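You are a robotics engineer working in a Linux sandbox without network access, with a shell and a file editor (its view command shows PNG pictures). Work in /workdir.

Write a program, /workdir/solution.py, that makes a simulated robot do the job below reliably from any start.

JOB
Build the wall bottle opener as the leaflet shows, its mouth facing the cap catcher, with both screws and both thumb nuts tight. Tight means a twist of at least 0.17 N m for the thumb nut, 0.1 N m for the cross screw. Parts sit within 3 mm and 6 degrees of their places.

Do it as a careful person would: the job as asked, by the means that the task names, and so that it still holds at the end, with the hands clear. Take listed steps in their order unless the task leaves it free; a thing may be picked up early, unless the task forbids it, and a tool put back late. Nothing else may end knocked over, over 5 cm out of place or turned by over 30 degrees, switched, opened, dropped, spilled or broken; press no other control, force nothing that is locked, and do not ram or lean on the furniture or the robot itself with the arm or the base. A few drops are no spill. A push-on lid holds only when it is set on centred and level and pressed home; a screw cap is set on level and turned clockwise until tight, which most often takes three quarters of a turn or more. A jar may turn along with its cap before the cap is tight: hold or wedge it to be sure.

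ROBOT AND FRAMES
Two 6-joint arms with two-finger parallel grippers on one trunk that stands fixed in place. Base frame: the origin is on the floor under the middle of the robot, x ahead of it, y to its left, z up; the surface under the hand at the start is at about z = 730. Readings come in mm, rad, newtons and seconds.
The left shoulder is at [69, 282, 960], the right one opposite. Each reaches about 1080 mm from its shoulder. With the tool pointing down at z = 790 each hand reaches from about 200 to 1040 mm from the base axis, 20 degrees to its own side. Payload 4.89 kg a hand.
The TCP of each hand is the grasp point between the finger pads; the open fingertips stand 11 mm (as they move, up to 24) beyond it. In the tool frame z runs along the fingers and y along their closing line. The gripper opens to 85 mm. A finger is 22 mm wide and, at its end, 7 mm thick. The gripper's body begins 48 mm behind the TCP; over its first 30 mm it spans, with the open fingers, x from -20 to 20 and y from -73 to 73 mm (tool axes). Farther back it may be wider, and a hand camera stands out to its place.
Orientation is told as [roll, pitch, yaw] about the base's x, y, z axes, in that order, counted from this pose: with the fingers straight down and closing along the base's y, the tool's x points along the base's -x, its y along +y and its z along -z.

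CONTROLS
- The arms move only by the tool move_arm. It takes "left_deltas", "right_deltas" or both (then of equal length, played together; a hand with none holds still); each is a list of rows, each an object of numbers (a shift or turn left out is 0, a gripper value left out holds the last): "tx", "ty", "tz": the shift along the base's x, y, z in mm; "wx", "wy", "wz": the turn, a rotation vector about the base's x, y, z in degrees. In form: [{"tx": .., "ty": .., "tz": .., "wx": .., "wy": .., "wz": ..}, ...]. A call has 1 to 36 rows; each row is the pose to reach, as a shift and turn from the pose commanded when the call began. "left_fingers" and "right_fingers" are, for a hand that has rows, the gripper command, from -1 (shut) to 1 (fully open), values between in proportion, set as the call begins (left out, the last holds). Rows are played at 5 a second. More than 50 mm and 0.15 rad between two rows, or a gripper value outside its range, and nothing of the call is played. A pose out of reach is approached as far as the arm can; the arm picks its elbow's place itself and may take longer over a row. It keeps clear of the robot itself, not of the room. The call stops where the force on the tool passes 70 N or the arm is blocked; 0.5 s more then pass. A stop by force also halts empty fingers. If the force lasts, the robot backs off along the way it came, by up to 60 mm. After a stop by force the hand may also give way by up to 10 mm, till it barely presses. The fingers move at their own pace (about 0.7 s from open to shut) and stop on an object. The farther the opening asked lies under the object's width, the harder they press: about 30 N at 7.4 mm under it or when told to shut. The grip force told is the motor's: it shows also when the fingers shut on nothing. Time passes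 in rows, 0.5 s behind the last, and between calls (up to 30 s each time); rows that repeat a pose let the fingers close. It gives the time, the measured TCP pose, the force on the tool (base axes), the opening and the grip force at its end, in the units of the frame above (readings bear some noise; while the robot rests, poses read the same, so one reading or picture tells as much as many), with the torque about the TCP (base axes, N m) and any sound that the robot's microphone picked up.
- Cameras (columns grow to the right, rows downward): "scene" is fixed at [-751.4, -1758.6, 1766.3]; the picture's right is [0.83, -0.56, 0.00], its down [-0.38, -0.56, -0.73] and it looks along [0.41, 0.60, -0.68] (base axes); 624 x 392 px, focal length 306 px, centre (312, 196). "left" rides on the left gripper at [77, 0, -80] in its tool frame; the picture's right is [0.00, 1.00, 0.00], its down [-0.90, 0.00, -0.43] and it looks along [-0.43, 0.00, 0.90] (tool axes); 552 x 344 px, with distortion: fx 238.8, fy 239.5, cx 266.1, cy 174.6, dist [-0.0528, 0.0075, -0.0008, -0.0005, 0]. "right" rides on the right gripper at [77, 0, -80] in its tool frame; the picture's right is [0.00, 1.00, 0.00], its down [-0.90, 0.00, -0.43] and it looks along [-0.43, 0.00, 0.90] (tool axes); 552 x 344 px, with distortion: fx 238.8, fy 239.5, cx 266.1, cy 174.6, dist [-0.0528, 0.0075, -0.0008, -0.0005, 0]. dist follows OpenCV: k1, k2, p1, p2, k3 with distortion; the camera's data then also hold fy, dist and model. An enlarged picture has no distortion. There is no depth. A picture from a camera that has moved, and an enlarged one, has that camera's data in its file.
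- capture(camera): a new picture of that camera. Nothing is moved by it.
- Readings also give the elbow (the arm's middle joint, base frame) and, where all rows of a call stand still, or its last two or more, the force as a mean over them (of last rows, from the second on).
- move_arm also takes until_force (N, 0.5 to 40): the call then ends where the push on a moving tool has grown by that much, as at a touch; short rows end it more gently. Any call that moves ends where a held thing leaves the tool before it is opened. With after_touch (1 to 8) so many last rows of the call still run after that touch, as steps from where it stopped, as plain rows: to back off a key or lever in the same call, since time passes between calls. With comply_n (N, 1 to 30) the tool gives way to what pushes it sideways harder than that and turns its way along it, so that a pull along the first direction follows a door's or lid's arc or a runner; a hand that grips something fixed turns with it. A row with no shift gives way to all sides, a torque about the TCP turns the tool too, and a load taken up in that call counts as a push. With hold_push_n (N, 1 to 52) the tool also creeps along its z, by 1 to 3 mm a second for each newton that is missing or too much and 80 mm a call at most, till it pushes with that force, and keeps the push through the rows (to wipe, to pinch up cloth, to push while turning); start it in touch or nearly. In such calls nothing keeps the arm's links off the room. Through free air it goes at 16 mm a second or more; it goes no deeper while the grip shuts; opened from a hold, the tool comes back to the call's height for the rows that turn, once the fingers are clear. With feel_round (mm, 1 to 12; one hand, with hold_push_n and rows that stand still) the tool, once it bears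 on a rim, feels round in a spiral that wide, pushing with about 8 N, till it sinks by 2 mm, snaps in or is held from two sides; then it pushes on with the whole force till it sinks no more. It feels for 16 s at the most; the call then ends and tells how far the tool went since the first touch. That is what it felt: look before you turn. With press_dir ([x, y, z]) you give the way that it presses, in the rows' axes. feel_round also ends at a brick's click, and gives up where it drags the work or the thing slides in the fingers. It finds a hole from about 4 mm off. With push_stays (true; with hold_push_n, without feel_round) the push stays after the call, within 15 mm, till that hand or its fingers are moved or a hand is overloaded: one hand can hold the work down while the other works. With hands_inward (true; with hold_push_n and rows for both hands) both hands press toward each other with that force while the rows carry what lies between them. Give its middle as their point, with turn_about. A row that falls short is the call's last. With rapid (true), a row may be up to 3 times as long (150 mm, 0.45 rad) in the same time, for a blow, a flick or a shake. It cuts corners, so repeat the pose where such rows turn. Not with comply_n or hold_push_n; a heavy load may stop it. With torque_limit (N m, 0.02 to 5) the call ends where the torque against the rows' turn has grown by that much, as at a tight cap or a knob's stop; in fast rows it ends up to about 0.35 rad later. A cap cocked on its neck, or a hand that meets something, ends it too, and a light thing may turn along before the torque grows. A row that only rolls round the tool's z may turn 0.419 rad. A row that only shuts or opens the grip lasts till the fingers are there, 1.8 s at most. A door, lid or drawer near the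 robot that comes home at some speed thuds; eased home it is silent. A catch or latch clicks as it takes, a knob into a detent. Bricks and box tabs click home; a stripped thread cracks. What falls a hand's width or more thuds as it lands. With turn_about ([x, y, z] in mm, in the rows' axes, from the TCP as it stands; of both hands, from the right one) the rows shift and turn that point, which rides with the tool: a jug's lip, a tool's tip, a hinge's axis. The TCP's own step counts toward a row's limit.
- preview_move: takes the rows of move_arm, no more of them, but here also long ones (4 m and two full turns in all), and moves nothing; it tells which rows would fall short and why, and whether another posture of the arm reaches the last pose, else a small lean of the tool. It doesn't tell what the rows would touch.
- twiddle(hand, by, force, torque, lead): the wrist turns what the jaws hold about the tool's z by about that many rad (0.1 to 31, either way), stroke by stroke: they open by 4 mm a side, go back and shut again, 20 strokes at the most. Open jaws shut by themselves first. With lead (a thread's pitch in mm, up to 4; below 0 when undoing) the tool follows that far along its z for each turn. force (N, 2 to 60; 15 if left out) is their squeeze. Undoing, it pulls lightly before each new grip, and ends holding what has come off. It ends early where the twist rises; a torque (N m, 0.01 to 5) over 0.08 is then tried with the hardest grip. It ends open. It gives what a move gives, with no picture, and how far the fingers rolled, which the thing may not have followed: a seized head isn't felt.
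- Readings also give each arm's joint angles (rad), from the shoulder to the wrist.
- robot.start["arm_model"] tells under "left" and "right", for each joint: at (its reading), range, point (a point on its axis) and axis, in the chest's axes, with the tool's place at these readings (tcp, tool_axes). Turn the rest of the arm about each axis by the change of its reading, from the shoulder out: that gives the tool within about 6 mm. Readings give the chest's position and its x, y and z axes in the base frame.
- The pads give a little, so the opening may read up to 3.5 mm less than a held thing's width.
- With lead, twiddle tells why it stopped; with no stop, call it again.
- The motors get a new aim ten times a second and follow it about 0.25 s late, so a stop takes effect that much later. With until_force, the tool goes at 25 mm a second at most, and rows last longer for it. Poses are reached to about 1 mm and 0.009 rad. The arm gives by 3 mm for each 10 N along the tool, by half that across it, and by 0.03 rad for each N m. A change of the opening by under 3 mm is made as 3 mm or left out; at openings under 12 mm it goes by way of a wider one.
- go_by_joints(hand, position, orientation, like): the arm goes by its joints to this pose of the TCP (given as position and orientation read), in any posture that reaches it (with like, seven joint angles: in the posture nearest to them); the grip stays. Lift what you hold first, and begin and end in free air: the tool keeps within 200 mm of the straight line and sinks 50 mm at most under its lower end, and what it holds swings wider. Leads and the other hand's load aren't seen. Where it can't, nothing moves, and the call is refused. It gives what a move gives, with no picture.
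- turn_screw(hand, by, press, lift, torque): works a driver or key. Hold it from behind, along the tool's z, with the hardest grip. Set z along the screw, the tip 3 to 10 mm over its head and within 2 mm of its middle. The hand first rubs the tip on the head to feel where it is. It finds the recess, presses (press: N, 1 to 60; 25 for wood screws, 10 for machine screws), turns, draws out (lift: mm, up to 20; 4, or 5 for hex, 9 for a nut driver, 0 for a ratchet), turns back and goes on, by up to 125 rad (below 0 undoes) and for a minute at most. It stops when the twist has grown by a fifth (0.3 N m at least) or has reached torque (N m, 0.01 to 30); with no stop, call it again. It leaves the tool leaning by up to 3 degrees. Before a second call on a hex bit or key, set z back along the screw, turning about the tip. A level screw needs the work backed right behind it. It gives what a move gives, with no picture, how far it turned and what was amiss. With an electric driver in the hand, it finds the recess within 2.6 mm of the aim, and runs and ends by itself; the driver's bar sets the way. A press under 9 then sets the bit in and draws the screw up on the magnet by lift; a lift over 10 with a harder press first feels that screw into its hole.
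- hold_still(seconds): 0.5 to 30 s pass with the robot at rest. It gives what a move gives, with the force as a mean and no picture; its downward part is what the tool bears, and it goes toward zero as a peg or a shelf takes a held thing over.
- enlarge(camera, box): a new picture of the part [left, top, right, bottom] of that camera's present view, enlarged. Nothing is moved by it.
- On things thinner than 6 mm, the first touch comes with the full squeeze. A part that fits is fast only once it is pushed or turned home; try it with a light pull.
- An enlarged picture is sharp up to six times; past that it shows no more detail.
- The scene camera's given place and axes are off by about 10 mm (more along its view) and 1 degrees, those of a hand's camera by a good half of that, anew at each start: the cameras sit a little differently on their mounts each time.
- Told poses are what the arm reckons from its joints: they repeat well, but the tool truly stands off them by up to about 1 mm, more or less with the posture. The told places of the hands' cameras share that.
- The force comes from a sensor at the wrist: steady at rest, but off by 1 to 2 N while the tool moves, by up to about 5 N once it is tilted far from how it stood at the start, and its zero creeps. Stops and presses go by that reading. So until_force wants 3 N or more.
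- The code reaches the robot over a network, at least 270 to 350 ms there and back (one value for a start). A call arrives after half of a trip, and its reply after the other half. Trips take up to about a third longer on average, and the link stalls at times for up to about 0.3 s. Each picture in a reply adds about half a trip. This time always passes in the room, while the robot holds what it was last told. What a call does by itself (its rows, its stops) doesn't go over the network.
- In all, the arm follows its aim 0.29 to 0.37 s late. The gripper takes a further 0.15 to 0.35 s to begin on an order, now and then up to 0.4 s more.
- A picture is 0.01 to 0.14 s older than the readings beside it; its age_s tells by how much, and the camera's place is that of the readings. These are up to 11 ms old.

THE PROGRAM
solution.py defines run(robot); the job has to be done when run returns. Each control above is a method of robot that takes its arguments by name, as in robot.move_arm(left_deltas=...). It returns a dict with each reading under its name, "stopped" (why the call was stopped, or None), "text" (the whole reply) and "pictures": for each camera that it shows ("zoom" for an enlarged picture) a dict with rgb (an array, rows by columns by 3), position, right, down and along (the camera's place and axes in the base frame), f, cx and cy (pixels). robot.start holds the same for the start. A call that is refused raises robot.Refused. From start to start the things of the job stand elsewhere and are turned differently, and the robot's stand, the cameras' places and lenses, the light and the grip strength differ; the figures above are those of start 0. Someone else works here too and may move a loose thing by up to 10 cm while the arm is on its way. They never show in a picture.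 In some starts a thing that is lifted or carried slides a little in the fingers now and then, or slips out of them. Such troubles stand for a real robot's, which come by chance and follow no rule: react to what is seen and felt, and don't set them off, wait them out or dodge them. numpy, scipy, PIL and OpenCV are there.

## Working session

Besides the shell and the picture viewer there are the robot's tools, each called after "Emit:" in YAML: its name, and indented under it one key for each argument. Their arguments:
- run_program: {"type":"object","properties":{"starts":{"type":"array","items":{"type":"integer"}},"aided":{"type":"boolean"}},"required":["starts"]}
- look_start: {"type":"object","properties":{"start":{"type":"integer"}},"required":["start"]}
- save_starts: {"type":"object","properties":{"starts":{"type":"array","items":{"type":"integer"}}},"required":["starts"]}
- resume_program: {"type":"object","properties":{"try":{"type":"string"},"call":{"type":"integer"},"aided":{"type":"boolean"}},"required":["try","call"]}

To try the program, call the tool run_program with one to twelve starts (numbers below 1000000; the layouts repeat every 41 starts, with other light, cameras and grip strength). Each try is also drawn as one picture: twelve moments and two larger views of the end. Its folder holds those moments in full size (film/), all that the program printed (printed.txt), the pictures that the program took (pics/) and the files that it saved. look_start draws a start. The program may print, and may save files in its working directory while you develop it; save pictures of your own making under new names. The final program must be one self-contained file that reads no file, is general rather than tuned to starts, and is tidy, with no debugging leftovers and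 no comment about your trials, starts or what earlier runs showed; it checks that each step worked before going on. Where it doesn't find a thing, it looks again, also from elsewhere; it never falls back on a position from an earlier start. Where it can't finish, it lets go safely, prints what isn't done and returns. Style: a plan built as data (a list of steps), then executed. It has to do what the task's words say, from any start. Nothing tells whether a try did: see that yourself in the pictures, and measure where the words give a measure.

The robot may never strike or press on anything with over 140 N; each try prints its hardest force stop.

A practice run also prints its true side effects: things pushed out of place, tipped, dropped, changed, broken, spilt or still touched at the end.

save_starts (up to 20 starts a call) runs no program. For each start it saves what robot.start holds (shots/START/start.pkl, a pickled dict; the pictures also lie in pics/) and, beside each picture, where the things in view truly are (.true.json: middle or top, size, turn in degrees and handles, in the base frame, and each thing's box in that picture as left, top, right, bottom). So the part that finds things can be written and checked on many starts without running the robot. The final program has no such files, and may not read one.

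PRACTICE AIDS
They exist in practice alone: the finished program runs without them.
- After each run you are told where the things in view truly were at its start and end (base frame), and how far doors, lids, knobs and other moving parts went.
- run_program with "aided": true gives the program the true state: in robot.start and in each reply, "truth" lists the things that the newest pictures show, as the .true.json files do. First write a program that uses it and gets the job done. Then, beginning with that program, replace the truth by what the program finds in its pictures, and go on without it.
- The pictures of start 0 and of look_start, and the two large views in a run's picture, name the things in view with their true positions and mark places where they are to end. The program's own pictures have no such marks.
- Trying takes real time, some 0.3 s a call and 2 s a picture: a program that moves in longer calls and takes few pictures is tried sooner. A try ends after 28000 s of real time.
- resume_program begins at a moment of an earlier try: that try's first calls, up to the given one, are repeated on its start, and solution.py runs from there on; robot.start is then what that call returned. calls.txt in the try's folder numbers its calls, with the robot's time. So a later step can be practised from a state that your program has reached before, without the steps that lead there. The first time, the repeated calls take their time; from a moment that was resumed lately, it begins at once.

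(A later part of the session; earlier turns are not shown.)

Emit:
run_program:
  starts: [162,163,164,165,166,167,168,169,170,171,172,173]

```text
start 162: the program ran to its end; ended at 1815 s after 568 calls; force stops 0; side effects: none; picture: runs/031_start162/film.png
truly, at the start (base frame, mm): oak backboard middle [829.0, 95.0, 771.0], turned -93.0 degrees; notched catcher side middle [716.0, -195.0, 766.0], turned -94.0 degrees; notched catcher side middle [712.0, -243.0, 766.0], turned -94.0 degrees; catcher bottom middle [709.0, -291.0, 762.0], turned -94.0 degrees; front slat middle [898.0, -313.0, 736.0], turned -112.0 degrees; front slat middle [976.0, -220.0, 736.0], turned 77.0 degrees; cast opener middle [593.0, 207.0, 746.0], turned -3.0 degrees; thumb nut middle [690.0, -74.0, 737.0], turned 12.0 degrees; thumb nut middle [887.0, -167.0, 737.0], turned 75.0 degrees; cross screw middle [684.0, 81.0, 734.0], turned -143.0 degrees; cross screw middle [676.0, 117.0, 734.0], turned -148.0 degrees; panel rack middle [712.0, -243.0, 743.0], turned -94.0 degrees; cross screwdriver middle [813.0, 416.0, 745.0], turned 7.0 degrees
truly, at the end (base frame, mm): oak backboard middle [816.0, 91.0, 771.0], turned -89.0 degrees; notched catcher side middle [870.0, 1.0, 772.0], turned 2.0 degrees; notched catcher side middle [766.0, -3.0, 772.0], turned 2.0 degrees; catcher bottom middle [819.0, -39.0, 768.0], turned -89.0 degrees; front slat middle [817.0, 25.0, 800.0], turned -88.0 degrees; front slat middle [819.0, -27.0, 800.0], turned 92.0 degrees; cast opener middle [814.0, 166.0, 763.0], turned -89.0 degrees; thumb nut middle [817.0, 25.0, 813.0], turned -148.0 degrees; thumb nut middle [819.0, -27.0, 813.0], turned -62.0 degrees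; cross screw middle [845.0, 167.0, 748.0], turned 146.0 degrees; cross screw middle [783.0, 165.0, 748.0], turned -18.0 degrees; backing square middle [713.0, 640.0, 736.0], turned -90.0 degrees; maple bottle opener middle [673.0, -765.0, 741.0], turned -90.0 degrees
The bottle opener is built.

start 163: the program ran to its end; ended at 2275 s after 634 calls; force stops 0; side effects: none; picture: runs/031_start163/film.png
truly, at the start (base frame, mm): oak backboard middle [814.0, 4.0, 771.0], turned -89.0 degrees; notched catcher side middle [776.0, -223.0, 766.0], turned -105.0 degrees; notched catcher side middle [763.0, -269.0, 766.0], turned -105.0 degrees; catcher bottom middle [751.0, -315.0, 762.0], turned -105.0 degrees; front slat middle [991.0, -393.0, 736.0], turned -43.0 degrees; front slat middle [911.0, -253.0, 736.0], turned 124.0 degrees; cast opener middle [668.0, 28.0, 746.0], turned -121.0 degrees; thumb nut middle [951.0, 40.0, 737.0], turned -70.0 degrees; thumb nut middle [674.0, -146.0, 737.0], turned -9.0 degrees; cross screw middle [714.0, 124.0, 734.0], turned -157.0 degrees; cross screwdriver middle [772.0, 223.0, 745.0], turned 13.0 degrees; panel rack middle [763.0, -269.0, 743.0], turned -105.0 degrees
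truly, at the end (base frame, mm): oak backboard middle [795.0, 3.0, 771.0], turned -86.0 degrees; notched catcher side middle [853.0, -85.0, 772.0], turned 4.0 degrees; notched catcher side middle [749.0, -92.0, 772.0], turned 4.0 degrees; catcher bottom middle [803.0, -126.0, 768.0], turned -86.0 degrees; front slat middle [803.0, -115.0, 800.0], turned -86.0 degrees; front slat middle [799.0, -63.0, 800.0], turned 94.0 degrees; cast opener middle [790.0, 78.0, 763.0], turned -86.0 degrees; thumb nut middle [802.0, -115.0, 813.0], turned 139.0 degrees; thumb nut middle [799.0, -63.0, 813.0], turned 169.0 degrees; cross screw middle [759.0, 76.0, 748.0], turned 3.0 degrees; backing square middle [713.0, 590.0, 736.0], turned -90.0 degrees; maple bottle opener middle [673.0, -815.0, 741.0], turned -90.0 degrees
The bottle opener is built.

start 164: the program ran to its end; ended at 1840 s after 579 calls; force stops 0; side effects: none; picture: runs/031_start164/film.png
truly, at the start (base frame, mm): oak backboard middle [744.0, 70.0, 771.0], turned -90.0 degrees; notched catcher side middle [615.0, -180.0, 766.0], turned -75.0 degrees; notched catcher side middle [627.0, -227.0, 766.0], turned -75.0 degrees; catcher bottom middle [640.0, -273.0, 762.0], turned -75.0 degrees; front slat middle [779.0, -195.0, 736.0], turned -35.0 degrees; front slat middle [849.0, -324.0, 736.0], turned -69.0 degrees; cast opener middle [544.0, 289.0, 746.0], turned 145.0 degrees; thumb nut middle [907.0, -14.0, 737.0], turned 29.0 degrees; thumb nut middle [616.0, 22.0, 737.0], turned 97.0 degrees; cross screw middle [864.0, 9.0, 734.0], turned 88.0 degrees; cross screw middle [758.0, 319.0, 734.0], turned 104.0 degrees; cross screwdriver middle [827.0, 419.0, 745.0],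 turned -20.0 degrees; opener blank middle [718.0, 558.0, 741.0], turned 0.0 degrees; panel rack middle [627.0, -227.0, 743.0], turned -75.0 degrees; backing square middle [663.0, 640.0, 736.0], turned -90.0 degrees; heel block middle [748.0, 640.0, 743.0], turned -90.0 degrees
truly, at the end (base frame, mm): oak backboard middle [740.0, 71.0, 771.0], turned -90.0 degrees; notched catcher side middle [687.0, -21.0, 772.0], turned 0.0 degrees; notched catcher side middle [791.0, -21.0, 772.0], turned 0.0 degrees; catcher bottom middle [739.0, -59.0, 768.0], turned -90.0 degrees; front slat middle [740.0, 5.0, 800.0], turned -90.0 degrees; front slat middle [740.0, -47.0, 800.0], turned -90.0 degrees; cast opener middle [740.0, 146.0, 763.0], turned -90.0 degrees; thumb nut middle [739.0, -47.0, 813.0], turned 154.0 degrees; thumb nut middle [739.0, 5.0, 813.0], turned -85.0 degrees; cross screw middle [771.0, 146.0, 748.0], turned 174.0 degrees; cross screw middle [709.0, 146.0, 748.0], turned -15.0 degrees; backing square middle [663.0, 640.0, 736.0], turned -90.0 degrees; maple bottle opener middle [623.0, -765.0, 741.0], turned -90.0 degrees; opener blank middle [718.0, 558.0, 741.0], turned 0.0 degrees; walnut bottle opener middle [623.0, -845.0, 741.0], turned -90.0 degrees; heel block middle [748.0, 640.0, 743.0], turned -90.0 degrees
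Could not drive the first screw tight: the screwdriver slipped out of the fingers.
The bottle opener is built.

start 165: the program ran to its end; ended at 1918 s after 623 calls; force stops 0; side effects: none; picture: runs/031_start165/film.png
truly, at the start (base frame, mm): oak backboard middle [768.0, 50.0, 771.0], turned -90.0 degrees; notched catcher side middle [697.0, -213.0, 766.0], turned -88.0 degrees; notched catcher side middle [698.0, -261.0, 766.0], turned -88.0 degrees; catcher bottom middle [700.0, -309.0, 762.0], turned -88.0 degrees; front slat middle [906.0, -125.0, 736.0], turned -28.0 degrees; front slat middle [621.0, -9.0, 736.0], turned -126.0 degrees; cast opener middle [501.0, 226.0, 746.0], turned -33.0 degrees; thumb nut middle [822.0, -182.0, 737.0], turned -173.0 degrees; thumb nut middle [881.0, 293.0, 737.0], turned -109.0 degrees; cross screw middle [872.0, 174.0, 734.0], turned 178.0 degrees; cross screw middle [880.0, 243.0, 734.0], turned -79.0 degrees; panel rack middle [698.0, -261.0, 743.0], turned -88.0 degrees; cross screwdriver middle [678.0, 352.0, 745.0], turned -39.0 degrees
truly, at the end (base frame, mm): oak backboard middle [770.0, 48.0, 771.0], turned -91.0 degrees; notched catcher side middle [717.0, -44.0, 772.0], turned -1.0 degrees; notched catcher side middle [821.0, -45.0, 772.0], turned -1.0 degrees; catcher bottom middle [769.0, -82.0, 768.0], turned -90.0 degrees; front slat middle [769.0, -70.0, 800.0], turned -90.0 degrees; front slat middle [769.0, -18.0, 800.0], turned -91.0 degrees; cast opener middle [771.0, 123.0, 763.0], turned -91.0 degrees; thumb nut middle [769.0, -18.0, 813.0], turned 9.0 degrees; thumb nut middle [768.0, -70.0, 813.0], turned 45.0 degrees; cross screw middle [740.0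, 123.0, 748.0], turned -47.0 degrees; backing square middle [663.0, 640.0, 736.0], turned -90.0 degrees; maple bottle opener middle [623.0, -765.0, 741.0], turned -90.0 degrees; opener blank middle [718.0, 558.0, 741.0], turned 0.0 degrees; walnut bottle opener middle [623.0, -845.0, 741.0], turned -90.0 degrees; heel block middle [748.0, 640.0, 743.0], turned -90.0 degrees; cross screwdriver middle [680.0, 355.0, 743.0], turned -36.0 degrees
Could not put the screwdriver back: the screwdriver slipped out of the fingers.
Could not stand the bottom panel in its groove: the bottom panel slipped out of the fingers.
Could not run the first thumb nut tight: the thumb nut slipped out of the fingers.
The bottle opener is built.

start 166: the program ran to its end; ended at 1770 s after 571 calls; force stops 0; side effects: none; picture: runs/031_start166/film.png
truly, at the start (base frame, mm): oak backboard middle [742.0, -43.0, 771.0], turned -178.0 degrees; notched catcher side middle [729.0, -209.0, 766.0], turned -90.0 degrees; notched catcher side middle [729.0, -257.0, 766.0], turned -90.0 degrees; catcher bottom middle [728.0, -305.0, 762.0], turned -90.0 degrees; front slat middle [881.0, -220.0, 736.0], turned -98.0 degrees; front slat middle [954.0, -465.0, 736.0], turned -174.0 degrees; cast opener middle [624.0, 103.0, 746.0], turned -103.0 degrees; thumb nut middle [973.0, 172.0, 737.0], turned -21.0 degrees; thumb nut middle [986.0, -33.0, 740.0], turned -155.0 degrees; cross screw middle [732.0, -159.0, 734.0], turned 103.0 degrees; panel rack middle [729.0, -257.0, 743.0], turned -90.0 degrees; cross screwdriver middle [813.0, 165.0, 745.0], turned 34.0 degrees
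truly, at the end (base frame, mm): oak backboard middle [742.0, -50.0, 771.0], turned -178.0 degrees; notched catcher side middle [652.0, -106.0, 772.0], turned -88.0 degrees; notched catcher side middle [648.0, -1.0, 772.0], turned -88.0 degrees; catcher bottom middle [612.0, -55.0, 768.0], turned 2.0 degrees; front slat middle [676.0, -53.0, 800.0], turned 2.0 degrees; front slat middle [624.0, -55.0, 800.0], turned 2.0 degrees; cast opener middle [816.0, -47.0, 763.0], turned -178.0 degrees; thumb nut middle [676.0, -53.0, 813.0], turned 139.0 degrees; thumb nut middle [624.0, -55.0, 813.0], turned -9.0 degrees; cross screw middle [816.0, -16.0, 748.0], turned -90.0 degrees; backing square middle [713.0, 540.0, 736.0], turned -90.0 degrees
The bottle opener is built.

start 167: the program ran to its end; ended at 2828 s after 1107 calls; force stops 0; side effects: none; picture: runs/031_start167/film.png
truly, at the start (base frame, mm): oak backboard middle [739.0, -110.0, 771.0], turned -93.0 degrees; notched catcher side middle [669.0, -352.0, 766.0], turned -73.0 degrees; notched catcher side middle [683.0, -398.0, 766.0], turned -73.0 degrees; catcher bottom middle [698.0, -444.0, 762.0], turned -73.0 degrees; front slat middle [522.0, -97.0, 736.0], turned 124.0 degrees; front slat middle [477.0, -264.0, 736.0], turned -30.0 degrees; cast opener middle [718.0, 116.0, 746.0], turned 71.0 degrees; thumb nut middle [810.0, 138.0, 737.0], turned -72.0 degrees; thumb nut middle [787.0, -427.0, 737.0], turned -71.0 degrees; cross screw middle [621.0, 123.0, 734.0], turned 90.0 degrees; cross screw middle [624.0, -156.0, 734.0], turned -139.0 degrees; panel rack middle [683.0, -398.0, 743.0], turned -73.0 degrees; screw block middle [863.0, 30.0, 741.0], turned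 -90.0 degrees; cross screwdriver middle [856.0, 233.0, 745.0], turned 1.0 degrees; opener blank middle [668.0, 408.0, 741.0], turned 0.0 degrees; nut board middle [863.0, -130.0, 743.0], turned -90.0 degrees
truly, at the end (base frame, mm): oak backboard middle [739.0, -115.0, 771.0], turned -94.0 degrees; notched catcher side middle [784.0, -210.0, 772.0], turned -4.0 degrees; notched catcher side middle [680.0, -203.0, 772.0], turned -4.0 degrees; catcher bottom middle [730.0, -244.0, 768.0], turned -94.0 degrees; front slat middle [730.0, -232.0, 800.0], turned 86.0 degrees; front slat middle [734.0, -181.0, 800.0], turned -94.0 degrees; cast opener middle [743.0, -39.0, 763.0], turned -94.0 degrees; thumb nut middle [731.0, -232.0, 813.0], turned 111.0 degrees; thumb nut middle [734.0, -180.0, 813.0], turned 135.0 degrees; cross screw middle [713.0, -38.0, 748.0], turned -16.0 degrees; cross screw middle [774.0, -42.0, 748.0], turned 103.0 degrees; backing square middle [613.0, 490.0, 736.0], turned -90.0 degrees; jig base middle [665.0, 698.0, 771.0], turned -95.0 degrees; heel block middle [698.0, 490.0, 743.0], turned -90.0 degrees; opener blank middle [668.0, 408.0, 741.0], turned 0.0 degrees; panel rack middle [681.0, -390.0, 743.0], turned -69.0 degrees
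Could not set the second screw in its hole: the screw would not come into a good grip.
Could not set the second screw in its hole: the screw slipped out of the fingers.
Could not stand the bottom panel in its groove: the left hand fell short by 5 mm (None).
The bottle opener is built.

start 168: the program ran to its end; ended at 1976 s after 638 calls; force stops 0; side effects: none; picture: runs/031_start168/film.png
truly, at the start (base frame, mm): oak backboard middle [768.0, 0.0, 771.0], turned -90.0 degrees; notched catcher side middle [744.0, -218.0, 766.0], turned -96.0 degrees; notched catcher side middle [739.0, -266.0, 766.0], turned -96.0 degrees; catcher bottom middle [735.0, -313.0, 762.0], turned -96.0 degrees; front slat middle [918.0, -172.0, 736.0], turned -157.0 degrees; front slat middle [929.0, -354.0, 736.0], turned 107.0 degrees; cast opener middle [591.0, 27.0, 746.0], turned -83.0 degrees; thumb nut middle [673.0, -55.0, 737.0], turned -142.0 degrees; thumb nut middle [650.0, -237.0, 737.0], turned -117.0 degrees; cross screw middle [869.0, 199.0, 734.0], turned -158.0 degrees; cross screw middle [659.0, 279.0, 734.0], turned -138.0 degrees; panel rack middle [739.0, -266.0, 743.0], turned -96.0 degrees; cross screwdriver middle [868.0, 331.0, 745.0], turned -10.0 degrees; opener blank middle [718.0, 508.0, 741.0], turned 0.0 degrees; screw block middle [913.0, 130.0, 741.0], turned -90.0 degrees
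truly, at the end (base frame, mm): oak backboard middle [770.0, -2.0, 771.0], turned -92.0 degrees; notched catcher side middle [819.0, -95.0, 772.0], turned -2.0 degrees; notched catcher side middle [715.0, -92.0, 772.0], turned -2.0 degrees; catcher bottom middle [766.0, -131.0, 768.0], turned -92.0 degrees; front slat middle [768.0, -68.0, 800.0], turned -92.0 degrees; front slat middle [766.0, -120.0, 800.0], turned 88.0 degrees; cast opener middle [773.0, 74.0, 763.0], turned -92.0 degrees; thumb nut middle [766.0, -120.0, 813.0], turned 94.0 degrees; thumb nut middle [768.0, -68.0, 813.0], turned 86.0 degrees; cross screw middle [803.0, 72.0, 748.0], turned 144.0 degrees; cross screw middle [741.0, 74.0, 748.0], turned -47.0 degrees; backing square middle [663.0, 590.0, 736.0], turned -90.0 degrees; maple bottle opener middle [623.0, -815.0, 741.0], turned -90.0 degrees; opener blank middle [718.0, 508.0, 741.0], turned 0.0 degrees; heel block middle [748.0, 590.0, 743.0], turned -90.0 degrees
Could not seat the opener in its pocket: the opener slipped out of the fingers.
Could not put the screwdriver back: the screwdriver slipped out of the fingers.
Could not run the second thumb nut tight: the thumb nut slipped out of the fingers.
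The bottle opener is built.

start 169: the program ran to its end; ended at 1735 s after 532 calls; force stops 0; side effects: none; picture: runs/031_start169/film.png
truly, at the start (base frame, mm): oak backboard middle [617.0, 71.0, 771.0], turned 79.0 degrees; notched catcher side middle [639.0, -150.0, 766.0], turned -78.0 degrees; notched catcher side middle [649.0, -197.0, 766.0], turned -78.0 degrees; catcher bottom middle [660.0, -244.0, 762.0], turned -78.0 degrees; front slat middle [852.0, -140.0, 736.0], turned -93.0 degrees; front slat middle [807.0, -289.0, 736.0], turned 84.0 degrees; cast opener middle [799.0, 291.0, 746.0], turned -141.0 degrees; thumb nut middle [870.0, -88.0, 737.0], turned 165.0 degrees; thumb nut middle [709.0, 283.0, 737.0], turned -92.0 degrees; cross screw middle [829.0, 175.0, 734.0], turned 76.0 degrees; cross screw middle [846.0, 106.0, 734.0], turned -13.0 degrees; panel rack middle [649.0, -197.0, 743.0], turned -78.0 degrees; nut board middle [863.0, 20.0, 743.0], turned -90.0 degrees; cross screwdriver middle [774.0, 388.0, 745.0], turned -5.0 degrees; opener blank middle [668.0, 558.0, 741.0], turned 0.0 degrees
truly, at the end (base frame, mm): oak backboard middle [616.0, 69.0, 771.0], turned 79.0 degrees; notched catcher side middle [684.0, 149.0, 772.0], turned -11.0 degrees; notched catcher side middle [582.0, 169.0, 772.0], turned -11.0 degrees; catcher bottom middle [641.0, 197.0, 768.0], turned -101.0 degrees; front slat middle [638.0, 184.0, 800.0], turned -101.0 degrees; front slat middle [629.0, 133.0, 800.0], turned 79.0 degrees; cast opener middle [601.0, -4.0, 763.0], turned 79.0 degrees; thumb nut middle [638.0, 185.0, 813.0], turned 53.0 degrees; thumb nut middle [629.0, 134.0, 813.0], turned -65.0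 degrees; backing square middle [613.0, 640.0, 736.0], turned -90.0 degrees; maple bottle opener middle [573.0, -765.0, 741.0], turned -90.0 degrees; opener blank middle [668.0, 558.0, 741.0], turned 0.0 degrees; heel block middle [698.0, 640.0, 743.0], turned -90.0 degrees; walnut bottle opener middle [573.0, -845.0, 741.0], turned -90.0 degrees; pen box middle [703.0, -795.0, 743.0], turned -180.0 degrees; jig base middle [678.0, 850.0, 771.0], turned -90.0 degrees
Could not set the first screw in its hole: the fingers missed the screw.
The bottle opener is built.

start 170: the program ran to its end; ended at 2154 s after 643 calls; force stops 0; side effects: none; picture: runs/031_start170/film.png
truly, at the start (base frame, mm): oak backboard middle [772.0, -100.0, 771.0], turned -84.0 degrees; notched catcher side middle [725.0, -333.0, 766.0], turned -63.0 degrees; notched catcher side middle [747.0, -376.0, 766.0], turned -63.0 degrees; catcher bottom middle [768.0, -419.0, 762.0], turned -63.0 degrees; front slat middle [888.0, -308.0, 736.0], turned -88.0 degrees; front slat middle [957.0, -404.0, 736.0], turned 30.0 degrees; cast opener middle [599.0, -4.0, 746.0], turned 95.0 degrees; thumb nut middle [897.0, -270.0, 737.0], turned -2.0 degrees; thumb nut middle [611.0, -207.0, 737.0], turned -176.0 degrees; cross screw middle [663.0, -90.0, 734.0], turned 167.0 degrees; cross screw middle [866.0, 83.0, 734.0], turned -180.0 degrees; panel rack middle [747.0, -376.0, 743.0], turned -63.0 degrees; cross screwdriver middle [677.0, 204.0, 745.0], turned -36.0 degrees
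truly, at the end (base frame, mm): oak backboard middle [773.0, -106.0, 771.0], turned -85.0 degrees; notched catcher side middle [728.0, -202.0, 772.0], turned 5.0 degrees; notched catcher side middle [832.0, -193.0, 772.0], turned 5.0 degrees; catcher bottom middle [783.0, -235.0, 768.0], turned -85.0 degrees; front slat middle [778.0, -171.0, 800.0], turned -85.0 degrees; front slat middle [782.0, -223.0, 800.0], turned 95.0 degrees; cast opener middle [767.0, -31.0, 763.0], turned -85.0 degrees; thumb nut middle [782.0, -223.0, 813.0], turned -136.0 degrees; thumb nut middle [778.0, -171.0, 813.0], turned 5.0 degrees; cross screw middle [736.0, -34.0, 748.0], turned -24.0 degrees; backing square middle [663.0, 490.0, 736.0], turned -90.0 degrees; jig base middle [728.0, 700.0, 771.0], turned -90.0 degrees; heel block middle [748.0, 490.0, 743.0], turned -90.0 degrees
Could not seat the opener in its pocket: the opener is not where it was seen.
Could not lay the first slat over its stud: the slat slipped out of the fingers.
Could not lay the first slat over its stud: the slat slipped out of the fingers.
The bottle opener is built.

start 171: the program ran to its end; ended at 1701 s after 523 calls; force stops 0; side effects: none; picture: runs/031_start171/film.png
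truly, at the start (base frame, mm): oak backboard middle [657.0, -33.0, 771.0], turned 4.0 degrees; notched catcher side middle [775.0, -220.0, 766.0], turned -85.0 degrees; notched catcher side middle [779.0, -268.0, 766.0], turned -85.0 degrees; catcher bottom middle [783.0, -316.0, 762.0], turned -85.0 degrees; front slat middle [861.0, -398.0, 736.0], turned -85.0 degrees; front slat middle [639.0, -269.0, 736.0], turned -27.0 degrees; cast opener middle [731.0, 140.0, 746.0], turned -112.0 degrees; thumb nut middle [784.0, 211.0, 737.0], turned 163.0 degrees; thumb nut middle [898.0, -290.0, 737.0], turned -20.0 degrees; cross screw middle [664.0, 62.0, 734.0], turned -86.0 degrees; cross screw middle [610.0, 126.0, 734.0], turned 163.0 degrees; cross screwdriver middle [723.0, 334.0, 745.0], turned 3.0 degrees; panel rack middle [779.0, -268.0, 743.0], turned -85.0 degrees
truly, at the end (base frame, mm): oak backboard middle [657.0, -31.0, 771.0], turned 5.0 degrees; notched catcher side middle [752.0, -75.0, 772.0], turned -85.0 degrees; notched catcher side middle [744.0, 29.0, 772.0], turned -85.0 degrees; catcher bottom middle [786.0, -20.0, 768.0], turned 5.0 degrees; front slat middle [774.0, -21.0, 800.0], turned 5.0 degrees; front slat middle [722.0, -25.0, 800.0], turned 5.0 degrees; cast opener middle [582.0, -37.0, 763.0], turned 5.0 degrees; thumb nut middle [722.0, -25.0, 813.0], turned -34.0 degrees; thumb nut middle [774.0, -21.0, 813.0], turned -179.0 degrees; cross screw middle [579.0, -6.0, 748.0], turned -113.0 degrees; cross screw middle [584.0, -68.0, 748.0], turned 46.0 degrees; backing square middle [663.0, 590.0, 736.0], turned -90.0 degrees; maple bottle opener middle [623.0, -815.0, 741.0], turned -90.0 degrees; opener blank middle [718.0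, 508.0, 741.0], turned 0.0 degrees; heel block middle [748.0, 590.0, 743.0], turned -90.0 degrees
Could not set the second screw in its hole: the screw is not where it was seen.
The bottle opener is built.

start 172: the program ran to its end; ended at 2032 s after 682 calls; force stops 0; side effects: none; picture: runs/031_start172/film.png
truly, at the start (base frame, mm): oak backboard middle [728.0, -100.0, 771.0], turned 84.0 degrees; notched catcher side middle [698.0, -319.0, 766.0], turned -83.0 degrees; notched catcher side middle [704.0, -367.0, 766.0], turned -83.0 degrees; catcher bottom middle [709.0, -414.0, 762.0], turned -83.0 degrees; front slat middle [576.0, -258.0, 736.0], turned -13.0 degrees; front slat middle [849.0, -443.0, 736.0], turned 97.0 degrees; cast opener middle [629.0, 145.0, 746.0], turned -154.0 degrees; thumb nut middle [617.0, -259.0, 737.0], turned 98.0 degrees; thumb nut middle [567.0, 19.0, 737.0], turned -131.0 degrees; cross screw middle [904.0, -240.0, 734.0], turned 11.0 degrees; cross screw middle [900.0, 123.0, 734.0], turned -137.0 degrees; cross screwdriver middle [780.0, 176.0, 745.0], turned -39.0 degrees; panel rack middle [704.0, -367.0, 743.0], turned -83.0 degrees; opener blank middle [668.0, 408.0, 741.0], turned 0.0 degrees; screw block middle [863.0, 30.0, 741.0], turned -90.0 degrees
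truly, at the end (base frame, mm): oak backboard middle [728.0, -102.0, 771.0], turned 84.0 degrees; notched catcher side middle [686.0, -5.0, 772.0], turned -6.0 degrees; notched catcher side middle [789.0, -16.0, 772.0], turned -6.0 degrees; catcher bottom middle [741.0, 28.0, 768.0], turned -96.0 degrees; front slat middle [734.0, -36.0, 800.0], turned 84.0 degrees; front slat middle [740.0, 16.0, 800.0], turned 84.0 degrees; cast opener middle [719.0, -176.0, 763.0], turned 84.0 degrees; thumb nut middle [740.0, 15.0, 813.0], turned -56.0 degrees; thumb nut middle [735.0, -36.0, 813.0], turned 48.0 degrees; cross screw middle [689.0, -173.0, 748.0], turned -12.0 degrees; cross screw middle [750.0, -180.0, 748.0], turned 158.0 degrees; backing square middle [613.0, 490.0, 736.0], turned -90.0 degrees; jig base middle [678.0, 700.0, 771.0], turned -90.0 degrees; heel block middle [698.0, 490.0, 743.0], turned -90.0 degrees; opener blank middle [668.0, 408.0, 741.0], turned 0.0 degrees; maple bottle opener middle [573.0, -915.0, 741.0], turned -90.0 degrees
Could not run the second thumb nut tight: the fingers missed the thumb nut.
The bottle opener is built.

start 173: the program ran to its end; ended at 1780 s after 552 calls; force stops 0; side effects: none; picture: runs/031_start173/film.png
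truly, at the start (base frame, mm): oak backboard middle [614.0, 72.0, 771.0], turned 170.0 degrees; notched catcher side middle [688.0, -117.0, 766.0], turned -66.0 degrees; notched catcher side middle [707.0, -161.0, 766.0], turned -66.0 degrees; catcher bottom middle [727.0, -205.0, 762.0], turned -66.0 degrees; front slat middle [760.0, -280.0, 736.0], turned -90.0 degrees; front slat middle [858.0, -375.0, 736.0], turned -154.0 degrees; cast opener middle [731.0, 236.0, 746.0], turned 39.0 degrees; thumb nut middle [870.0, -365.0, 749.0], turned -71.0 degrees; thumb nut middle [583.0, -140.0, 737.0], turned -28.0 degrees; cross screw middle [606.0, 314.0, 734.0], turned -178.0 degrees; cross screw middle [875.0, -139.0, 734.0], turned -124.0 degrees; panel rack middle [707.0, -161.0, 743.0], turned -66.0 degrees; cross screwdriver middle [766.0, 351.0, 745.0], turned 3.0 degrees; screw block middle [863.0, 130.0, 741.0], turned -90.0 degrees
truly, at the end (base frame, mm): oak backboard middle [612.0, 72.0, 771.0], turned 170.0 degrees; notched catcher side middle [530.0, 139.0, 772.0], turned -100.0 degrees; notched catcher side middle [512.0, 37.0, 772.0], turned -100.0 degrees; catcher bottom middle [483.0, 94.0, 768.0], turned -10.0 degrees; front slat middle [546.0, 83.0, 800.0], turned -10.0 degrees; front slat middle [495.0, 92.0, 800.0], turned -10.0 degrees; cast opener middle [685.0, 58.0, 763.0], turned 170.0 degrees; thumb nut middle [547.0, 83.0, 813.0], turned 149.0 degrees; thumb nut middle [496.0, 92.0, 813.0], turned 173.0 degrees; cross screw middle [691.0, 89.0, 748.0], turned -102.0 degrees; cross screw middle [680.0, 28.0, 748.0], turned 67.0 degrees; backing square middle [613.0, 590.0, 736.0], turned -90.0 degrees; maple bottle opener middle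 [573.0, -815.0, 741.0], turned -90.0 degrees; opener blank middle [668.0, 508.0, 741.0], turned 0.0 degrees; heel block middle [698.0, 590.0, 743.0], turned -90.0 degrees; jig base middle [678.0, 800.0, 771.0], turned -90.0 degrees
The bottle opener is built.
```

```bash
cd /workdir && cp -r src old/src_ctx12a; cat dev/brief.sh; dev/brief.sh '031*' | cut -c1-170 | head -90
```

```text
#!/bin/bash
# one line a run: attempts per part
for r in /workdir/runs/$1; do echo "${r##*start}:" $(sed -E 's/\[ +/[/g; s/ +/ /g' $r/log.txt | awk '
/STEP/{printf "|%s ", substr($4,1,2) substr($6,1,1)}
/ leg /{printf ($0~/stop at/)?"L":($0~/NONE/)?"?":($0~/BLOCKED/)?"B":""}
/ shove /{printf "S"}
/press_in/{printf "p"} / lower /{printf "w"} /turn_screw/{printf ($0~/turned: [01]\./)?"0":"t"} /twiddle/{printf "n"} /hand-over/{printf "h"}
/SETBACK/{printf ($0~/slipped/)?"(slip)":"(X)"} /SHORT/{printf "(short)"} /BUG/{printf "(BUG)"}' | sed -E 's/\|([a-z]+) /|\1:/g'); done
162: |lot:|seo:p|sef:Lw|ses:Sw|drf:Lhttt|drs:ttt|pus:h|stf:p|sts:pp|stb:pp|laf:w|las:www|ruf:nnn|rus:nn
163: |lot:|seo:p|sef:Lw|ses:SLw|drf:httt|drs:thhtttt|pus:h|stf:pp|sts:p|stb:pppp|laf:ww|las:ww|ruf:nnnnn|rus:Lnnn
164: |lot:|seo:p|sef:Lw|ses:Lw|drf:L(slip)|loh:|drf:htt0|drs:ttt|pus:h|stf:p|sts:p|stb:pp|laf:w|las:ww|ruf:nnn|rus:Lnnn
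165: |lot:|seo:p|sef:Lw|ses:Lw|drf:Lhttt|drs:ttt|pus:h(slip)|loh:|pus:|stf:p|sts:p|stb:(slip)|loh:|stb:ppp|laf:www|las:w|ruf:(slip)|loh:|ruf:nnn|rus:nnn
166: |lot:|seo:p|sef:Lw|ses:Lw|drf:httt|drs:ttt|pus:h|stf:p|sts:p|stb:pppp|laf:w|las:www|ruf:Lnnn|rus:Lnnn
167: |lot:|seo:p|sef:w|ses:LLLLLLL(X)|loh:|ses:LLL(slip)|loh:|ses:LLLw|drf:httt|drs:0tt0|pus:h|stf:p|sts:p|stb:?S?S?S(short)(X)|loh:|stb:pp|laf:www|las:ww|ruf:nnn|rus:Lnn
168: |lot:|seo:p(slip)|loh:|seo:p|sef:Lw|ses:Lw|drf:Lhttt|drs:0thhtt|pus:h(slip)|loh:|pus:|stf:p|sts:p|stb:pp|laf:w|las:ww|ruf:nnn|rus:(slip)|loh:|rus:nn
169: |lot:|seo:p|sef:L(X)|loh:|sef:Lw|ses:Lw|drf:httt|drs:ttt|pus:h|stf:p|sts:p|stb:pp|laf:ww|las:w|ruf:nnn|rus:nnn
170: |lot:|seo:(X)|loh:|seo:p|sef:Lw|ses:Lw|drf:h0hhttt|drs:ttt|pus:h|stf:p|sts:p|stb:pp|laf:(slip)|loh:|laf:L(slip)|loh:|laf:w|las:ww|ruf:nnn|rus:nnnn
171: |lot:|seo:p|sef:Lw|ses:(X)|loh:|ses:Lw|drf:httt|drs:ttt|pus:h|stf:p|sts:p|stb:pp|laf:w|las:w|ruf:nnn|rus:nnn
172: |lot:|seo:p|sef:Lw|ses:Lw|drf:httt|drs:ttt|pus:h|stf:p|sts:p|stb:pp|laf:w|las:w|ruf:nnn|rus:(X)|loh:|rus:nnn
173: |lot:|seo:p|sef:Lw|ses:Lw|drf:httt|drs:ttt|pus:h|stf:p|sts:p|stb:pp|laf:w|las:Bww|ruf:nnn|rus:nnn
```

```bash
cd /workdir && cat src/h_jobs.py | sed -n 119,496p; cat src/i_run.py
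```

```text
def see_board(bench, views):
    start = shifted(bench.board.pose, Z * (TABLE - bench.board.pose[2, 3]))
    seen = bench.fit(bench.board, views, (5, 5, 0.3, 0, 0, 3), start=start, about=start, enough=0.72,
                     sweeps=[slips(1, 3, 6, 12), slips(0, 3, 6, 12, 18, 24), slips(5, 2, 4) + slips(1, 3)])
    DEV.seen("board", bench.board, seen)  # DEV
    if seen.support > 0.45:
        bench.board.pose, bench.board.lost = seen.pose, False
    return seen.support > 0.45


def sight(bench, hand, place, T):
    """Brings the load to a pose over its place, till the board and the load are both seen there as expected."""
    for _ in range(6):
        held = hand.load.held
        tool = bench.board.pose @ place @ T @ inv(held)
        distance, angle = gap(tool, hand.aim)
        there = distance < 75 and angle < 40
        if there:
            hand.approach(tool, step=6)
        else:
            bench.travel(hand, shifted(tool, Z * np.clip(STUD_TOP + 12 - (place @ T)[2, 3], 15, 62)))
        if not see_board(bench, [hand.look(apply(bench.board.pose, place[:3, 3]), 200)]):
            bench.inspect(bench.board)
            continue
        bench.check_load(hand)
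        if max(gap(held, hand.load.held)) > 5 and bench.face(hand, [bench.board.pose @ place], hardness=2) is None:
            raise Setback(f"the {hand.load.thing.kind.name} sits badly in the fingers")
        distance, angle = gap(bench.board.pose @ place @ T @ inv(hand.load.held), hand.aim)
        if there and distance < 8 and angle < 6:
            return
    raise Setback("the board or the load keeps moving")


def aim_at(bench, hand, place, rim):
    sight(bench, hand, place, pose(Z * (rim + 10)))
    hand.settle(bench.board.pose @ place @ pose(Z * (rim + 4)) @ inv(hand.load.held))


def over(bench, hand, place):
    """The load's pose, counted from its place."""
    return inv(bench.board.pose @ place) @ hand.pose @ hand.load.held


def highest(bench, hand, place, height=0.0):
    """How far the load's highest corner is above a height over its place. Close to that the load is looked at, for it
    may have tilted in the fingers."""
    if over(bench, hand, place)[2, 3] < height + 3:
        bench.check_load(hand)
    corners = hand.load.thing.kind.corners
    return (apply(over(bench, hand, place), corners) - corners)[:, 2].max() - height


def back_off(bench, hand, place, height):
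    hand.move(shifted(hand.pose, Z * max(height - over(bench, hand, place)[2, 3], 3)), step=6)


def corner_first(bench, hand, place, recess, choice):
    """Lowers one corner of the load into a recess, pushes it sideways into the recess's corner and levels the load.
    Tells whether the hand had the room and the reach for that."""
    margin, dipped = 1.8, recess.rim - 1.8

    def tilted(signs, share, outward, height):
        corner = vec(*(signs * recess.half), 0)
        R = turn(share * vec(-signs[1] * recess.tilts[1], signs[0] * recess.tilts[0], 0))
        return pose(corner + vec(*(outward * signs * np.sign(recess.tilts)), height), R) @ pose(-corner)

    def tools(*poses):
        return np.array([bench.board.pose @ place @ T @ inv(hand.load.held) for T in poses])

    def ease_of(signs):
        ends = tools(tilted(signs, 1, 0, recess.rim + 75), tilted(signs, 1, 0, dipped))
        room = bench.relief().room(hand, ends, hand.opening, hand.opening).min()
        possible = hand.reaches(ends).all() and room > 1
        return 100 * possible + 10 * hand.reaches(ends, 20).all() - ends[0, 2, 2] + min(room, 10) / 10

    corners = [signs for signs in sorted(vec(*recess.corners), key=ease_of, reverse=True) if ease_of(signs) > 100]
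    if not corners:
        return False
    signs = corners[choice % len(corners)]
    sight(bench, hand, place, tilted(signs, 1, -margin, recess.rim + 9))
    path = [tilted(signs, 1, -margin, dipped + h) for h in (7, 4, 2, 0.5, 0, 0)]
    path += [tilted(signs, 1, margin * s, dipped) for s in (-0.5, 0, 0.5, 1, 1)]
    path += [tilted(signs, 1 - s, margin, dipped - s * min(recess.rim / 3, 3)) for s in np.linspace(0.125, 1, 8)]
    path += [tilted(signs, 0, margin * s, recess.inside + h) for s, h in ((0.8, 0), (0.4, -1.5), (0, -1.5), (0, -1.5))]
    path = list(tools(*path))
    hand.play(hand.between(hand.aim, path[0], 6, 4) + path[1:], pressing=True, until_force=25)
    return True


def press_in(bench, hand, place, recess):
    """Gets the load into a close recess, by turns corner first and straight down, till it is seen to be in all
    round."""
    def is_in():
        top = highest(bench, hand, place, recess.inside)
        DEV.log("press_in", hand.load.thing.kind.name, recess.rim, attempt, "highest", top, "at", over(bench, hand, place)[:3, 3], "force", hand.force)  # DEV
        return top < max(2.6, (recess.rim - recess.inside) / 2)

    for attempt in range(10):
        if attempt % 2 or not corner_first(bench, hand, place, recess, attempt // 2):
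            aim_at(bench, hand, place, recess.rim)
            hand.feel(-Z * (recess.rim - recess.inside + 6.5), 4, step=1.5)
        if is_in():
            return
        hand.wiggle(1.5 + 0.5 * (attempt // 2 % 3), 0.8)
        hand.feel(-Z * (over(bench, hand, place)[2, 3] - recess.inside + 2.5), 4, step=1.5)
        if is_in():
            return
        back_off(bench, hand, place, recess.rim + 9)
    raise Setback(f"the {hand.load.thing.kind.name} would not go in")


def lower(bench, hand, place, rim, twist=0.0):
    """Lowers the load from over the rim of a hole or the top of a stud, and wiggles it till it is down."""
    for _ in range(3):
        aim_at(bench, hand, place, rim)
        for width in (1.2, 1.8, 2.4, None):
            hand.feel(-Z * (over(bench, hand, place)[2, 3] + 3.5), 4, step=2.5)
            DEV.log("lower", hand.load.thing.kind.name, "at", over(bench, hand, place)[:3, 3], "force", hand.force)  # DEV
            down = over(bench, hand, place)[2, 3] < 1.8
            if down and (hand.load.thing.kind.turned or highest(bench, hand, place) < 3.2):
                return
            if width:
                hand.wiggle(width, twist)
        back_off(bench, hand, place, rim + 10)
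    raise Setback(f"the {hand.load.thing.kind.name} would not go in")


def pick(bench, step):
    """Takes up a part for a step and tells with which hand; None if the part is found to be in its place."""
    put_driver_down(bench)
    kind = step.kind
    loose = [thing for thing in bench.all(kind) if thing.place is None]
    thing = min(loose, key=lambda thing: (not thing.lost, thing.home is None, thing.middle[0]))

    def finish(relief, spare=5):
        return hold_costs(relief, bench.hands, step.goals(bench)[0], kind, hardness=2, spare=spare)[0] + kind.unfit

    for spare in (20 if bench.stuck else 5, 5, 5):
        if np.isinf(finish(bench.relief(thing), spare)).all():
            draw_board_near(bench, step.place[:3, 3], 18)
    goals = step.goals(bench)
    hand = bench.fetch(thing, finish, goals)
    if hand is None:
        thing.place = shifted(step.place, Z * step.travel)
    elif bench.face(hand, goals[:1], hardness=2) is None:
        raise Setback(f"the {kind.name} sits badly in the fingers")
    return hand


def confirm(bench, step, thing):
    """Looks whether a part is in its place, and tells how far above it; if it is not, the part counts as loose
    again."""
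    bench.update()
    place, thing.place = thing.place, None
    views = bench.look_at(thing.middle, 2 * thing.kind.radius + 70)
    if not views:
        raise Setback(f"no hand can look at the {thing.kind.name}")
    if see_board(bench, views):
        bench.align(views)
    goals, reaches = step.goals(bench), (2, 1.5, 1, 0.6) if thing.kind.turned else (4, 3, 2, 1, 0.7)
    fits = [bench.fit(thing, views, (2, 2, 2, 4, 4, 4), reaches, goal) for goal in goals]
    seen = max(fits, key=lambda seen: seen.support * seen.count)
    DEV.confirmed(bench, thing, seen, goals)  # DEV
    thing.pose = seen.pose
    shows = seen.support >= (0.3 if thing.kind.turned else 0.5)
    if not (shows and any(sits_at(thing.kind, seen.pose, goal) for goal in goals)):
        raise Setback(f"the {thing.kind.name} is not in its place")
    thing.place = place
    return (apply(seen.pose, thing.kind.middle) - apply(goals[-1], thing.kind.middle))[2]


def leave(bench, step, hand):
    thing = hand.load.thing
    bench.let_go(hand, 7)
    thing.place = shifted(step.place, Z * step.travel)
    confirm(bench, step, thing)


def is_fitted(bench, step):
    return bench.fitted(step.kind, step.place) is not None


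def is_tight(bench, step):
    return is_fitted(bench, step) and bench.fitted(step.kind, step.place).tight


def take_stock(bench, _):
    """Looks at the board and, if it has been knocked aside, at each part that nothing holds on it yet."""
    views = bench.look_at(bench.board.middle, 340)
    if not (views and see_board(bench, views)):
        bench.inspect(bench.board)
        for step in (step for step in PLAN[::-1] if step.kind and is_fitted(bench, step)):
            if step.kind is NUT or is_tight(bench, step):
                break
            with suppress(Setback):
                confirm(bench, step, bench.fitted(step.kind, step.place))
    bench.upset = False


def seat_part(bench, step):
    """Slats that are in the way are taken off first."""
    for slat in bench.all(SLAT):
        if slat.place is not None:
            slat.place = None
            bench.move_aside(slat)
    hand = pick(bench, step)
    if hand:
        for recess in step.recesses:
            press_in(bench, hand, step.place, recess)
        leave(bench, step, hand)


def lay_slat(bench, step):
    hand = pick(bench, step)
    if hand:
        lower(bench, hand, step.place, STUD_TOP - NOTCH_FLOOR, twist=1.0)
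        leave(bench, step, hand)


def set_screw(bench, step):
    hand = pick(bench, step)
    if hand:
        lower(bench, hand, shifted(step.place, Z * step.travel), FLANGE + 0.5)
        leave(bench, step, hand)


def take_driver(bench):
    """Gets the driver into the fingers, from behind, of a hand that reaches the screws. The other hand gives it that
    way, holding it by its collar."""
    if not bench.holder(DRIVER):
        for least in (8, 2, 2, None):
            spares = np.array([[driving_spare(bench, hand.mate)] for hand in bench.hands])
            if least and spares.max() < least:
                draw_board_near(bench, X * POCKET_X, min(18 - spares.max(), 35))
        costs = np.where(spares >= 0, np.maximum(24 - spares, 0) / 4, np.inf) + DRIVER.unfit
        bench.hand_over(bench.fetch(bench.all(DRIVER)[0], lambda _: costs), DRIVER_BUTT)
    return bench.holder(DRIVER)


def put_driver_down(bench):
    hand = bench.holder(DRIVER)
    if hand:
        home = hand.load.thing.home
        costs, _ = holds(bench.relief(), hand.mate, home, DRIVER, DRIVER_COLLAR)
        grips = [grip for grip, cost in zip(DRIVER_COLLAR, costs) if cost <= costs.min() + 0.3]
        bench.lay(bench.hand_over(hand, grips), home)
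        bench.inspect(bench.all(DRIVER)[0])


def driver_is_back(bench, _):
    return not bench.holder(DRIVER) and all(
        driver.home is None or not driver.lost and angle_between(driver.pose[:3, 2], driver.home[:3, 2]) < 20
        and np.linalg.norm(driver.middle - apply(driver.home, DRIVER.middle)) < 25 for driver in bench.all(DRIVER))


def return_driver(bench, step):
    driver = bench.all(DRIVER)[0]
    put_driver_down(bench)
    if not driver_is_back(bench, step):
        home = driver.home
        hand = bench.fetch(driver, lambda relief: hold_costs(relief, bench.hands, home, DRIVER)[0], [home])
        if hand:
            bench.lay(hand, home)
            bench.inspect(driver)


def find_tip(bench, hand, point):
    """Finds how the driver sits in the hand that has it over the board: by that hand's camera, which cannot tell how it
    leans toward itself, and by the other hand's camera from the side."""
    watcher, driver = hand.mate, hand.load.thing
    if not bench.watch(hand, point + Z * 70):
        raise Setback(f"the {watcher.side} hand cannot watch the screwdriver")
    wide, side = watcher.look(bench.board.middle - Z * 20, 260), watcher.look(apply(driver.pose, Z * 60), 140)
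    bench.align([wide])
    side.frame = wide.frame
    views = [hand.look(apply(driver.pose, Z * 20), 70), side]
    rough = bench.fit(driver, views, (1.5, 0.7, 2, 1, 1.5, 0), (3, 2, 1.5, 1, 0.7), about=hand.pads,
                      sweeps=[slips(3, 1.5, 3, 4.5), slips(4, 1.5, 3, 4.5, 6), slips(2, 4, 8, 12)], enough=0.75)
    seen = bench.fit(driver, views, (0.5, 0.3, 0.5, 0.5, 0.5, 0), (2, 1.5, 1, 0.6), rough.pose, hand.pads,
                     shape=SHAFT_SHAPE, sweeps=[slips(3, 0.8), slips(4, 0.8)], enough=0.75)
    DEV.tip(hand, rough, seen)  # DEV
    if max(rough.support, seen.support) < 0.35:
        raise Setback("the screwdriver's tip is not to be seen")
    hand.load.held = inv(hand.pose) @ seen.pose


def poise(bench, hand, point):
    """Brings the driver's tip to a point in the board's frame, with the tool upright."""
    def tool(lift):
        tip = apply(bench.board.pose, point + Z * lift)
        R = tool_axes(hand.heading(tip))
        return pose(tip - R @ hand.load.held[:3, 3], R)

    for _ in range(3):
        if gap(tool(24), hand.aim)[0] > 30:
            bench.travel(hand, tool(24))
        else:
            hand.move(tool(24))
        if see_board(bench, [hand.look(apply(bench.board.pose, point), 200)]):
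            find_tip(bench, hand, apply(bench.board.pose, point))
            hand.move(tool(24))
            hand.move(tool(5), step=8)
            return hand.settle(tool(0))
        bench.inspect(bench.board)
    raise Setback("the board is not where it was seen")


def drive_screw(bench, step):
    """Turns a screw till it twists back and the driver's tip is as low as the head of a screw that is home."""
    screw, hand, idle = bench.fitted(SCREW, step.place), take_driver(bench), 0
    for _ in range(10):
        to_go = screw.place[2, 3] - step.place[2, 3]
        poise(bench, hand, apply(step.place, Z * (SCREW_LENGTH + 7 + to_go * 0.8)))
        x, y, crept = hand.load.held[:3, 3] - Z * DRIVER_BUTT[0].tool[2, 3]
        if np.hypot(x, y) > (6 if idle else 11) or not -15 < crept < 6:
            bench.hand_over(bench.hand_over(hand, DRIVER_COLLAR[:2]), DRIVER_BUTT)
            continue
        reply = hand.use("turn_screw", by=80, press=10, lift=4, torque=SCREW_TORQUE)
        DEV.log("turn_screw", "tip", over(bench, hand, step.place)[:3, 3], "held", hand.load.held[:3, 3], DEV.said(reply))  # DEV
        above_head = over(bench, hand, step.place)[2, 3] - SCREW_LENGTH
        screw.tight = "twist" in (reply["stopped"] or "") and -2.5 < above_head < 7.3
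        screw.place = shifted(step.place, Z * (0 if screw.tight else max(to_go - reply["turned"] / (2 * np.pi), 0)))
        hand.move(shifted(hand.aim, Z * 24), step=8)
        if screw.tight:
            return
        idle = idle + 1 if reply["turned"] < 2 else 0
        if idle == 3:
            break
    put_driver_down(bench)
    confirm(bench, step, screw)
    raise Setback("the screw would not go tight")


def offer_nut(bench, hand, step):
    """Sets the nut that is held on the top of its stud."""
    aim_at(bench, hand, step.place, step.travel)
    held = hand.load.held
    if np.hypot(*apply(held, NUT.middle)[:2]) > 2 or angle_between(held[:3, 2], -Z) > 5:
        raise Setback("the thumb nut sits badly in the fingers")
    hand.feel(-Z * 9, 3.5, step=2)
    DEV.log("nut at", over(bench, hand, step.place)[:3, 3], "held", held[:3, 3], angle_between(held[:3, 2], -Z))  # DEV
    hand.load.thing.place, hand.load = shifted(step.place, Z * step.travel), None


def reach_for_nut(bench, step):
    """Brings a hand's open fingers round a nut that is on its stud."""
    nut = bench.fitted(NUT, step.place)
    place = shifted(step.place, Z * max(confirm(bench, step, nut), 0))
    costs, tools = hold_costs(bench.relief(nut), bench.hands, bench.board.pose @ place, NUT)
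    h, g = np.unravel_index((costs + NUT.unfit).argmin(), costs.shape)
    hand, on_board = bench.hands[h], inv(bench.board.pose) @ tools[h, g]
    bench.travel(hand, shifted(tools[h, g], Z * 35), 40)
    see_board(bench, [hand.look(nut.middle, 200)])
    hand.settle(shifted(bench.board.pose @ on_board, Z * 16))
    hand.feel(-Z * 16)
    return hand


def fit_nut(bench, step):
    hand = None if is_fitted(bench, step) else pick(bench, step)
    if hand:
        offer_nut(bench, hand, step)
    else:
        hand = reach_for_nut(bench, step)
    for _ in range(5):
        reply = hand.use("twiddle", by=25, lead=1.0, torque=NUT_TORQUE)
        DEV.log("twiddle", hand.opening, DEV.said(reply))  # DEV
        if reply["stopped"] or hand.opening < 25:
            break
    hand.fingers(40)
    hand.move(shifted(hand.aim, Z * 35), step=12)
    nut = bench.fitted(NUT, step.place)
    height = confirm(bench, step, nut)
    if height > 3.2 or "torque" not in (reply["stopped"] or ""):
        raise Setback("the thumb nut is not tight")
    nut.place, nut.tight = step.place, True


# ---------------------------------------------------------------------------------------------------------------------
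# The plan
# ---------------------------------------------------------------------------------------------------------------------

TRIES = 12
SCREW_PLACES = [flat(POCKET_X, y, POCKET_FLOOR + FLANGE - SCREW_SHANK) for y in both(SCREW_Y)]
POCKET = Recess(BOARD_TOP - POCKET_FLOOR, (26, 40), (3, 2.5))
SIDE_GROOVE = Recess(BOARD_TOP - GROOVE_FLOOR, (5, 52), (13, 2.5))
BETWEEN_SIDES = Recess(NOTCH_FLOOR - GROOVE_FLOOR, (5, 46.5), (0, 3), inside=40)
BOTTOM_GROOVE = Recess(BOARD_TOP - GROOVE_FLOOR, (5, 46.5), (13, 0), corners=((1, 1), (1, -1)))


def pair(text, do, done, kind, places, *more, **named):
    return [Step(text.format(which), do, done, kind, place, *more, **named)
            for which, place in zip(("first", "second"), places)]


PLAN = [
    Step("look over the table", survey, lambda bench, _: bench.surveyed),
    Step("look for harm after a setback", take_stock, lambda bench, _: not bench.upset or bench.holder(DRIVER),
         vital=False),
    Step("seat the opener in its pocket", seat_part, is_fitted, OPENER, flat(POCKET_X, 0, POCKET_FLOOR), (POCKET,)),
    *pair("set the {} screw in its hole", set_screw, is_fitted, SCREW, SCREW_PLACES, travel=SCREW_TRAVEL),
    *pair("drive the {} screw tight", drive_screw, is_tight, SCREW, SCREW_PLACES, travel=SCREW_TRAVEL),
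    Step("put the screwdriver back", return_driver, driver_is_back, vital=False),
    *pair("stand the {} side panel in its groove", seat_part, is_fitted, SIDE,
          [flat(SIDE_X, y, GROOVE_FLOOR, 90) for y in both(SIDE_Y)], (SIDE_GROOVE,)),
    Step("stand the bottom panel in its groove", seat_part, is_fitted, BOTTOM, flat(BOTTOM_X, 0, GROOVE_FLOOR),
         (BETWEEN_SIDES, BOTTOM_GROOVE)),
    *pair("lay the {} slat over its stud", lay_slat, is_fitted, SLAT, [flat(x, 0, NOTCH_FLOOR) for x in STUDS_X]),
    *pair("run the {} thumb nut tight", fit_nut, is_tight, NUT, [flat(x, 0, SLAT_TOP) for x in STUDS_X],
          travel=NUT_TRAVEL, vital=False),
]


def free_hands(bench, keep_driver):
    """Lays aside what a setback has left in the hands. A driver that is ready for work may be kept."""
    if not keep_driver:
        with suppress(Setback):
            put_driver_down(bench)
    for hand in bench.hands:
        if hand.load and not (keep_driver and hand.load.grip in DRIVER_BUTT):
            bench.lay(hand)


def stand_clear(bench):
    """Empties the hands and moves them out of the way."""
    for _ in range(4):
        with suppress(Setback, bench.robot.Refused):
            free_hands(bench, keep_driver=False)
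            for hand in bench.hands:
                bench.park(hand)
            return


def run(robot):
    """Always takes the first step that is not done, so that what has come undone is done again. Whatever goes wrong in
    a step only costs a try, and every fourth try begins further back: the driver is taken anew, and the board is
    brought well within reach."""
    bench, tries = Bench(robot), Counter()
    while True:
        step = next((step for step in PLAN if (step.vital or tries[step] < TRIES) and not step.done(bench, step)), None)
        if step is None or tries[step] == TRIES:
            break
        tries[step] += 1
        bench.stuck = tries[step] % 4 == 0
        DEV.step(bench, step)  # DEV
        try:
            free_hands(bench, keep_driver=not bench.stuck)
            step.do(bench, step)
        except Exception as trouble:
            print(f"Could not {step.text}: {trouble}.")
            bench.upset = True
            DEV.trouble(trouble, not isinstance(trouble, (Setback, robot.Refused)))  # DEV
    stand_clear(bench)
    undone = [step.text for step in PLAN if step.do is not take_stock and not step.done(bench, step)]
    print("Not done: " + "; ".join(undone) + "." if undone else "The bottle opener is built.")
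    DEV.end(bench)  # DEV
```

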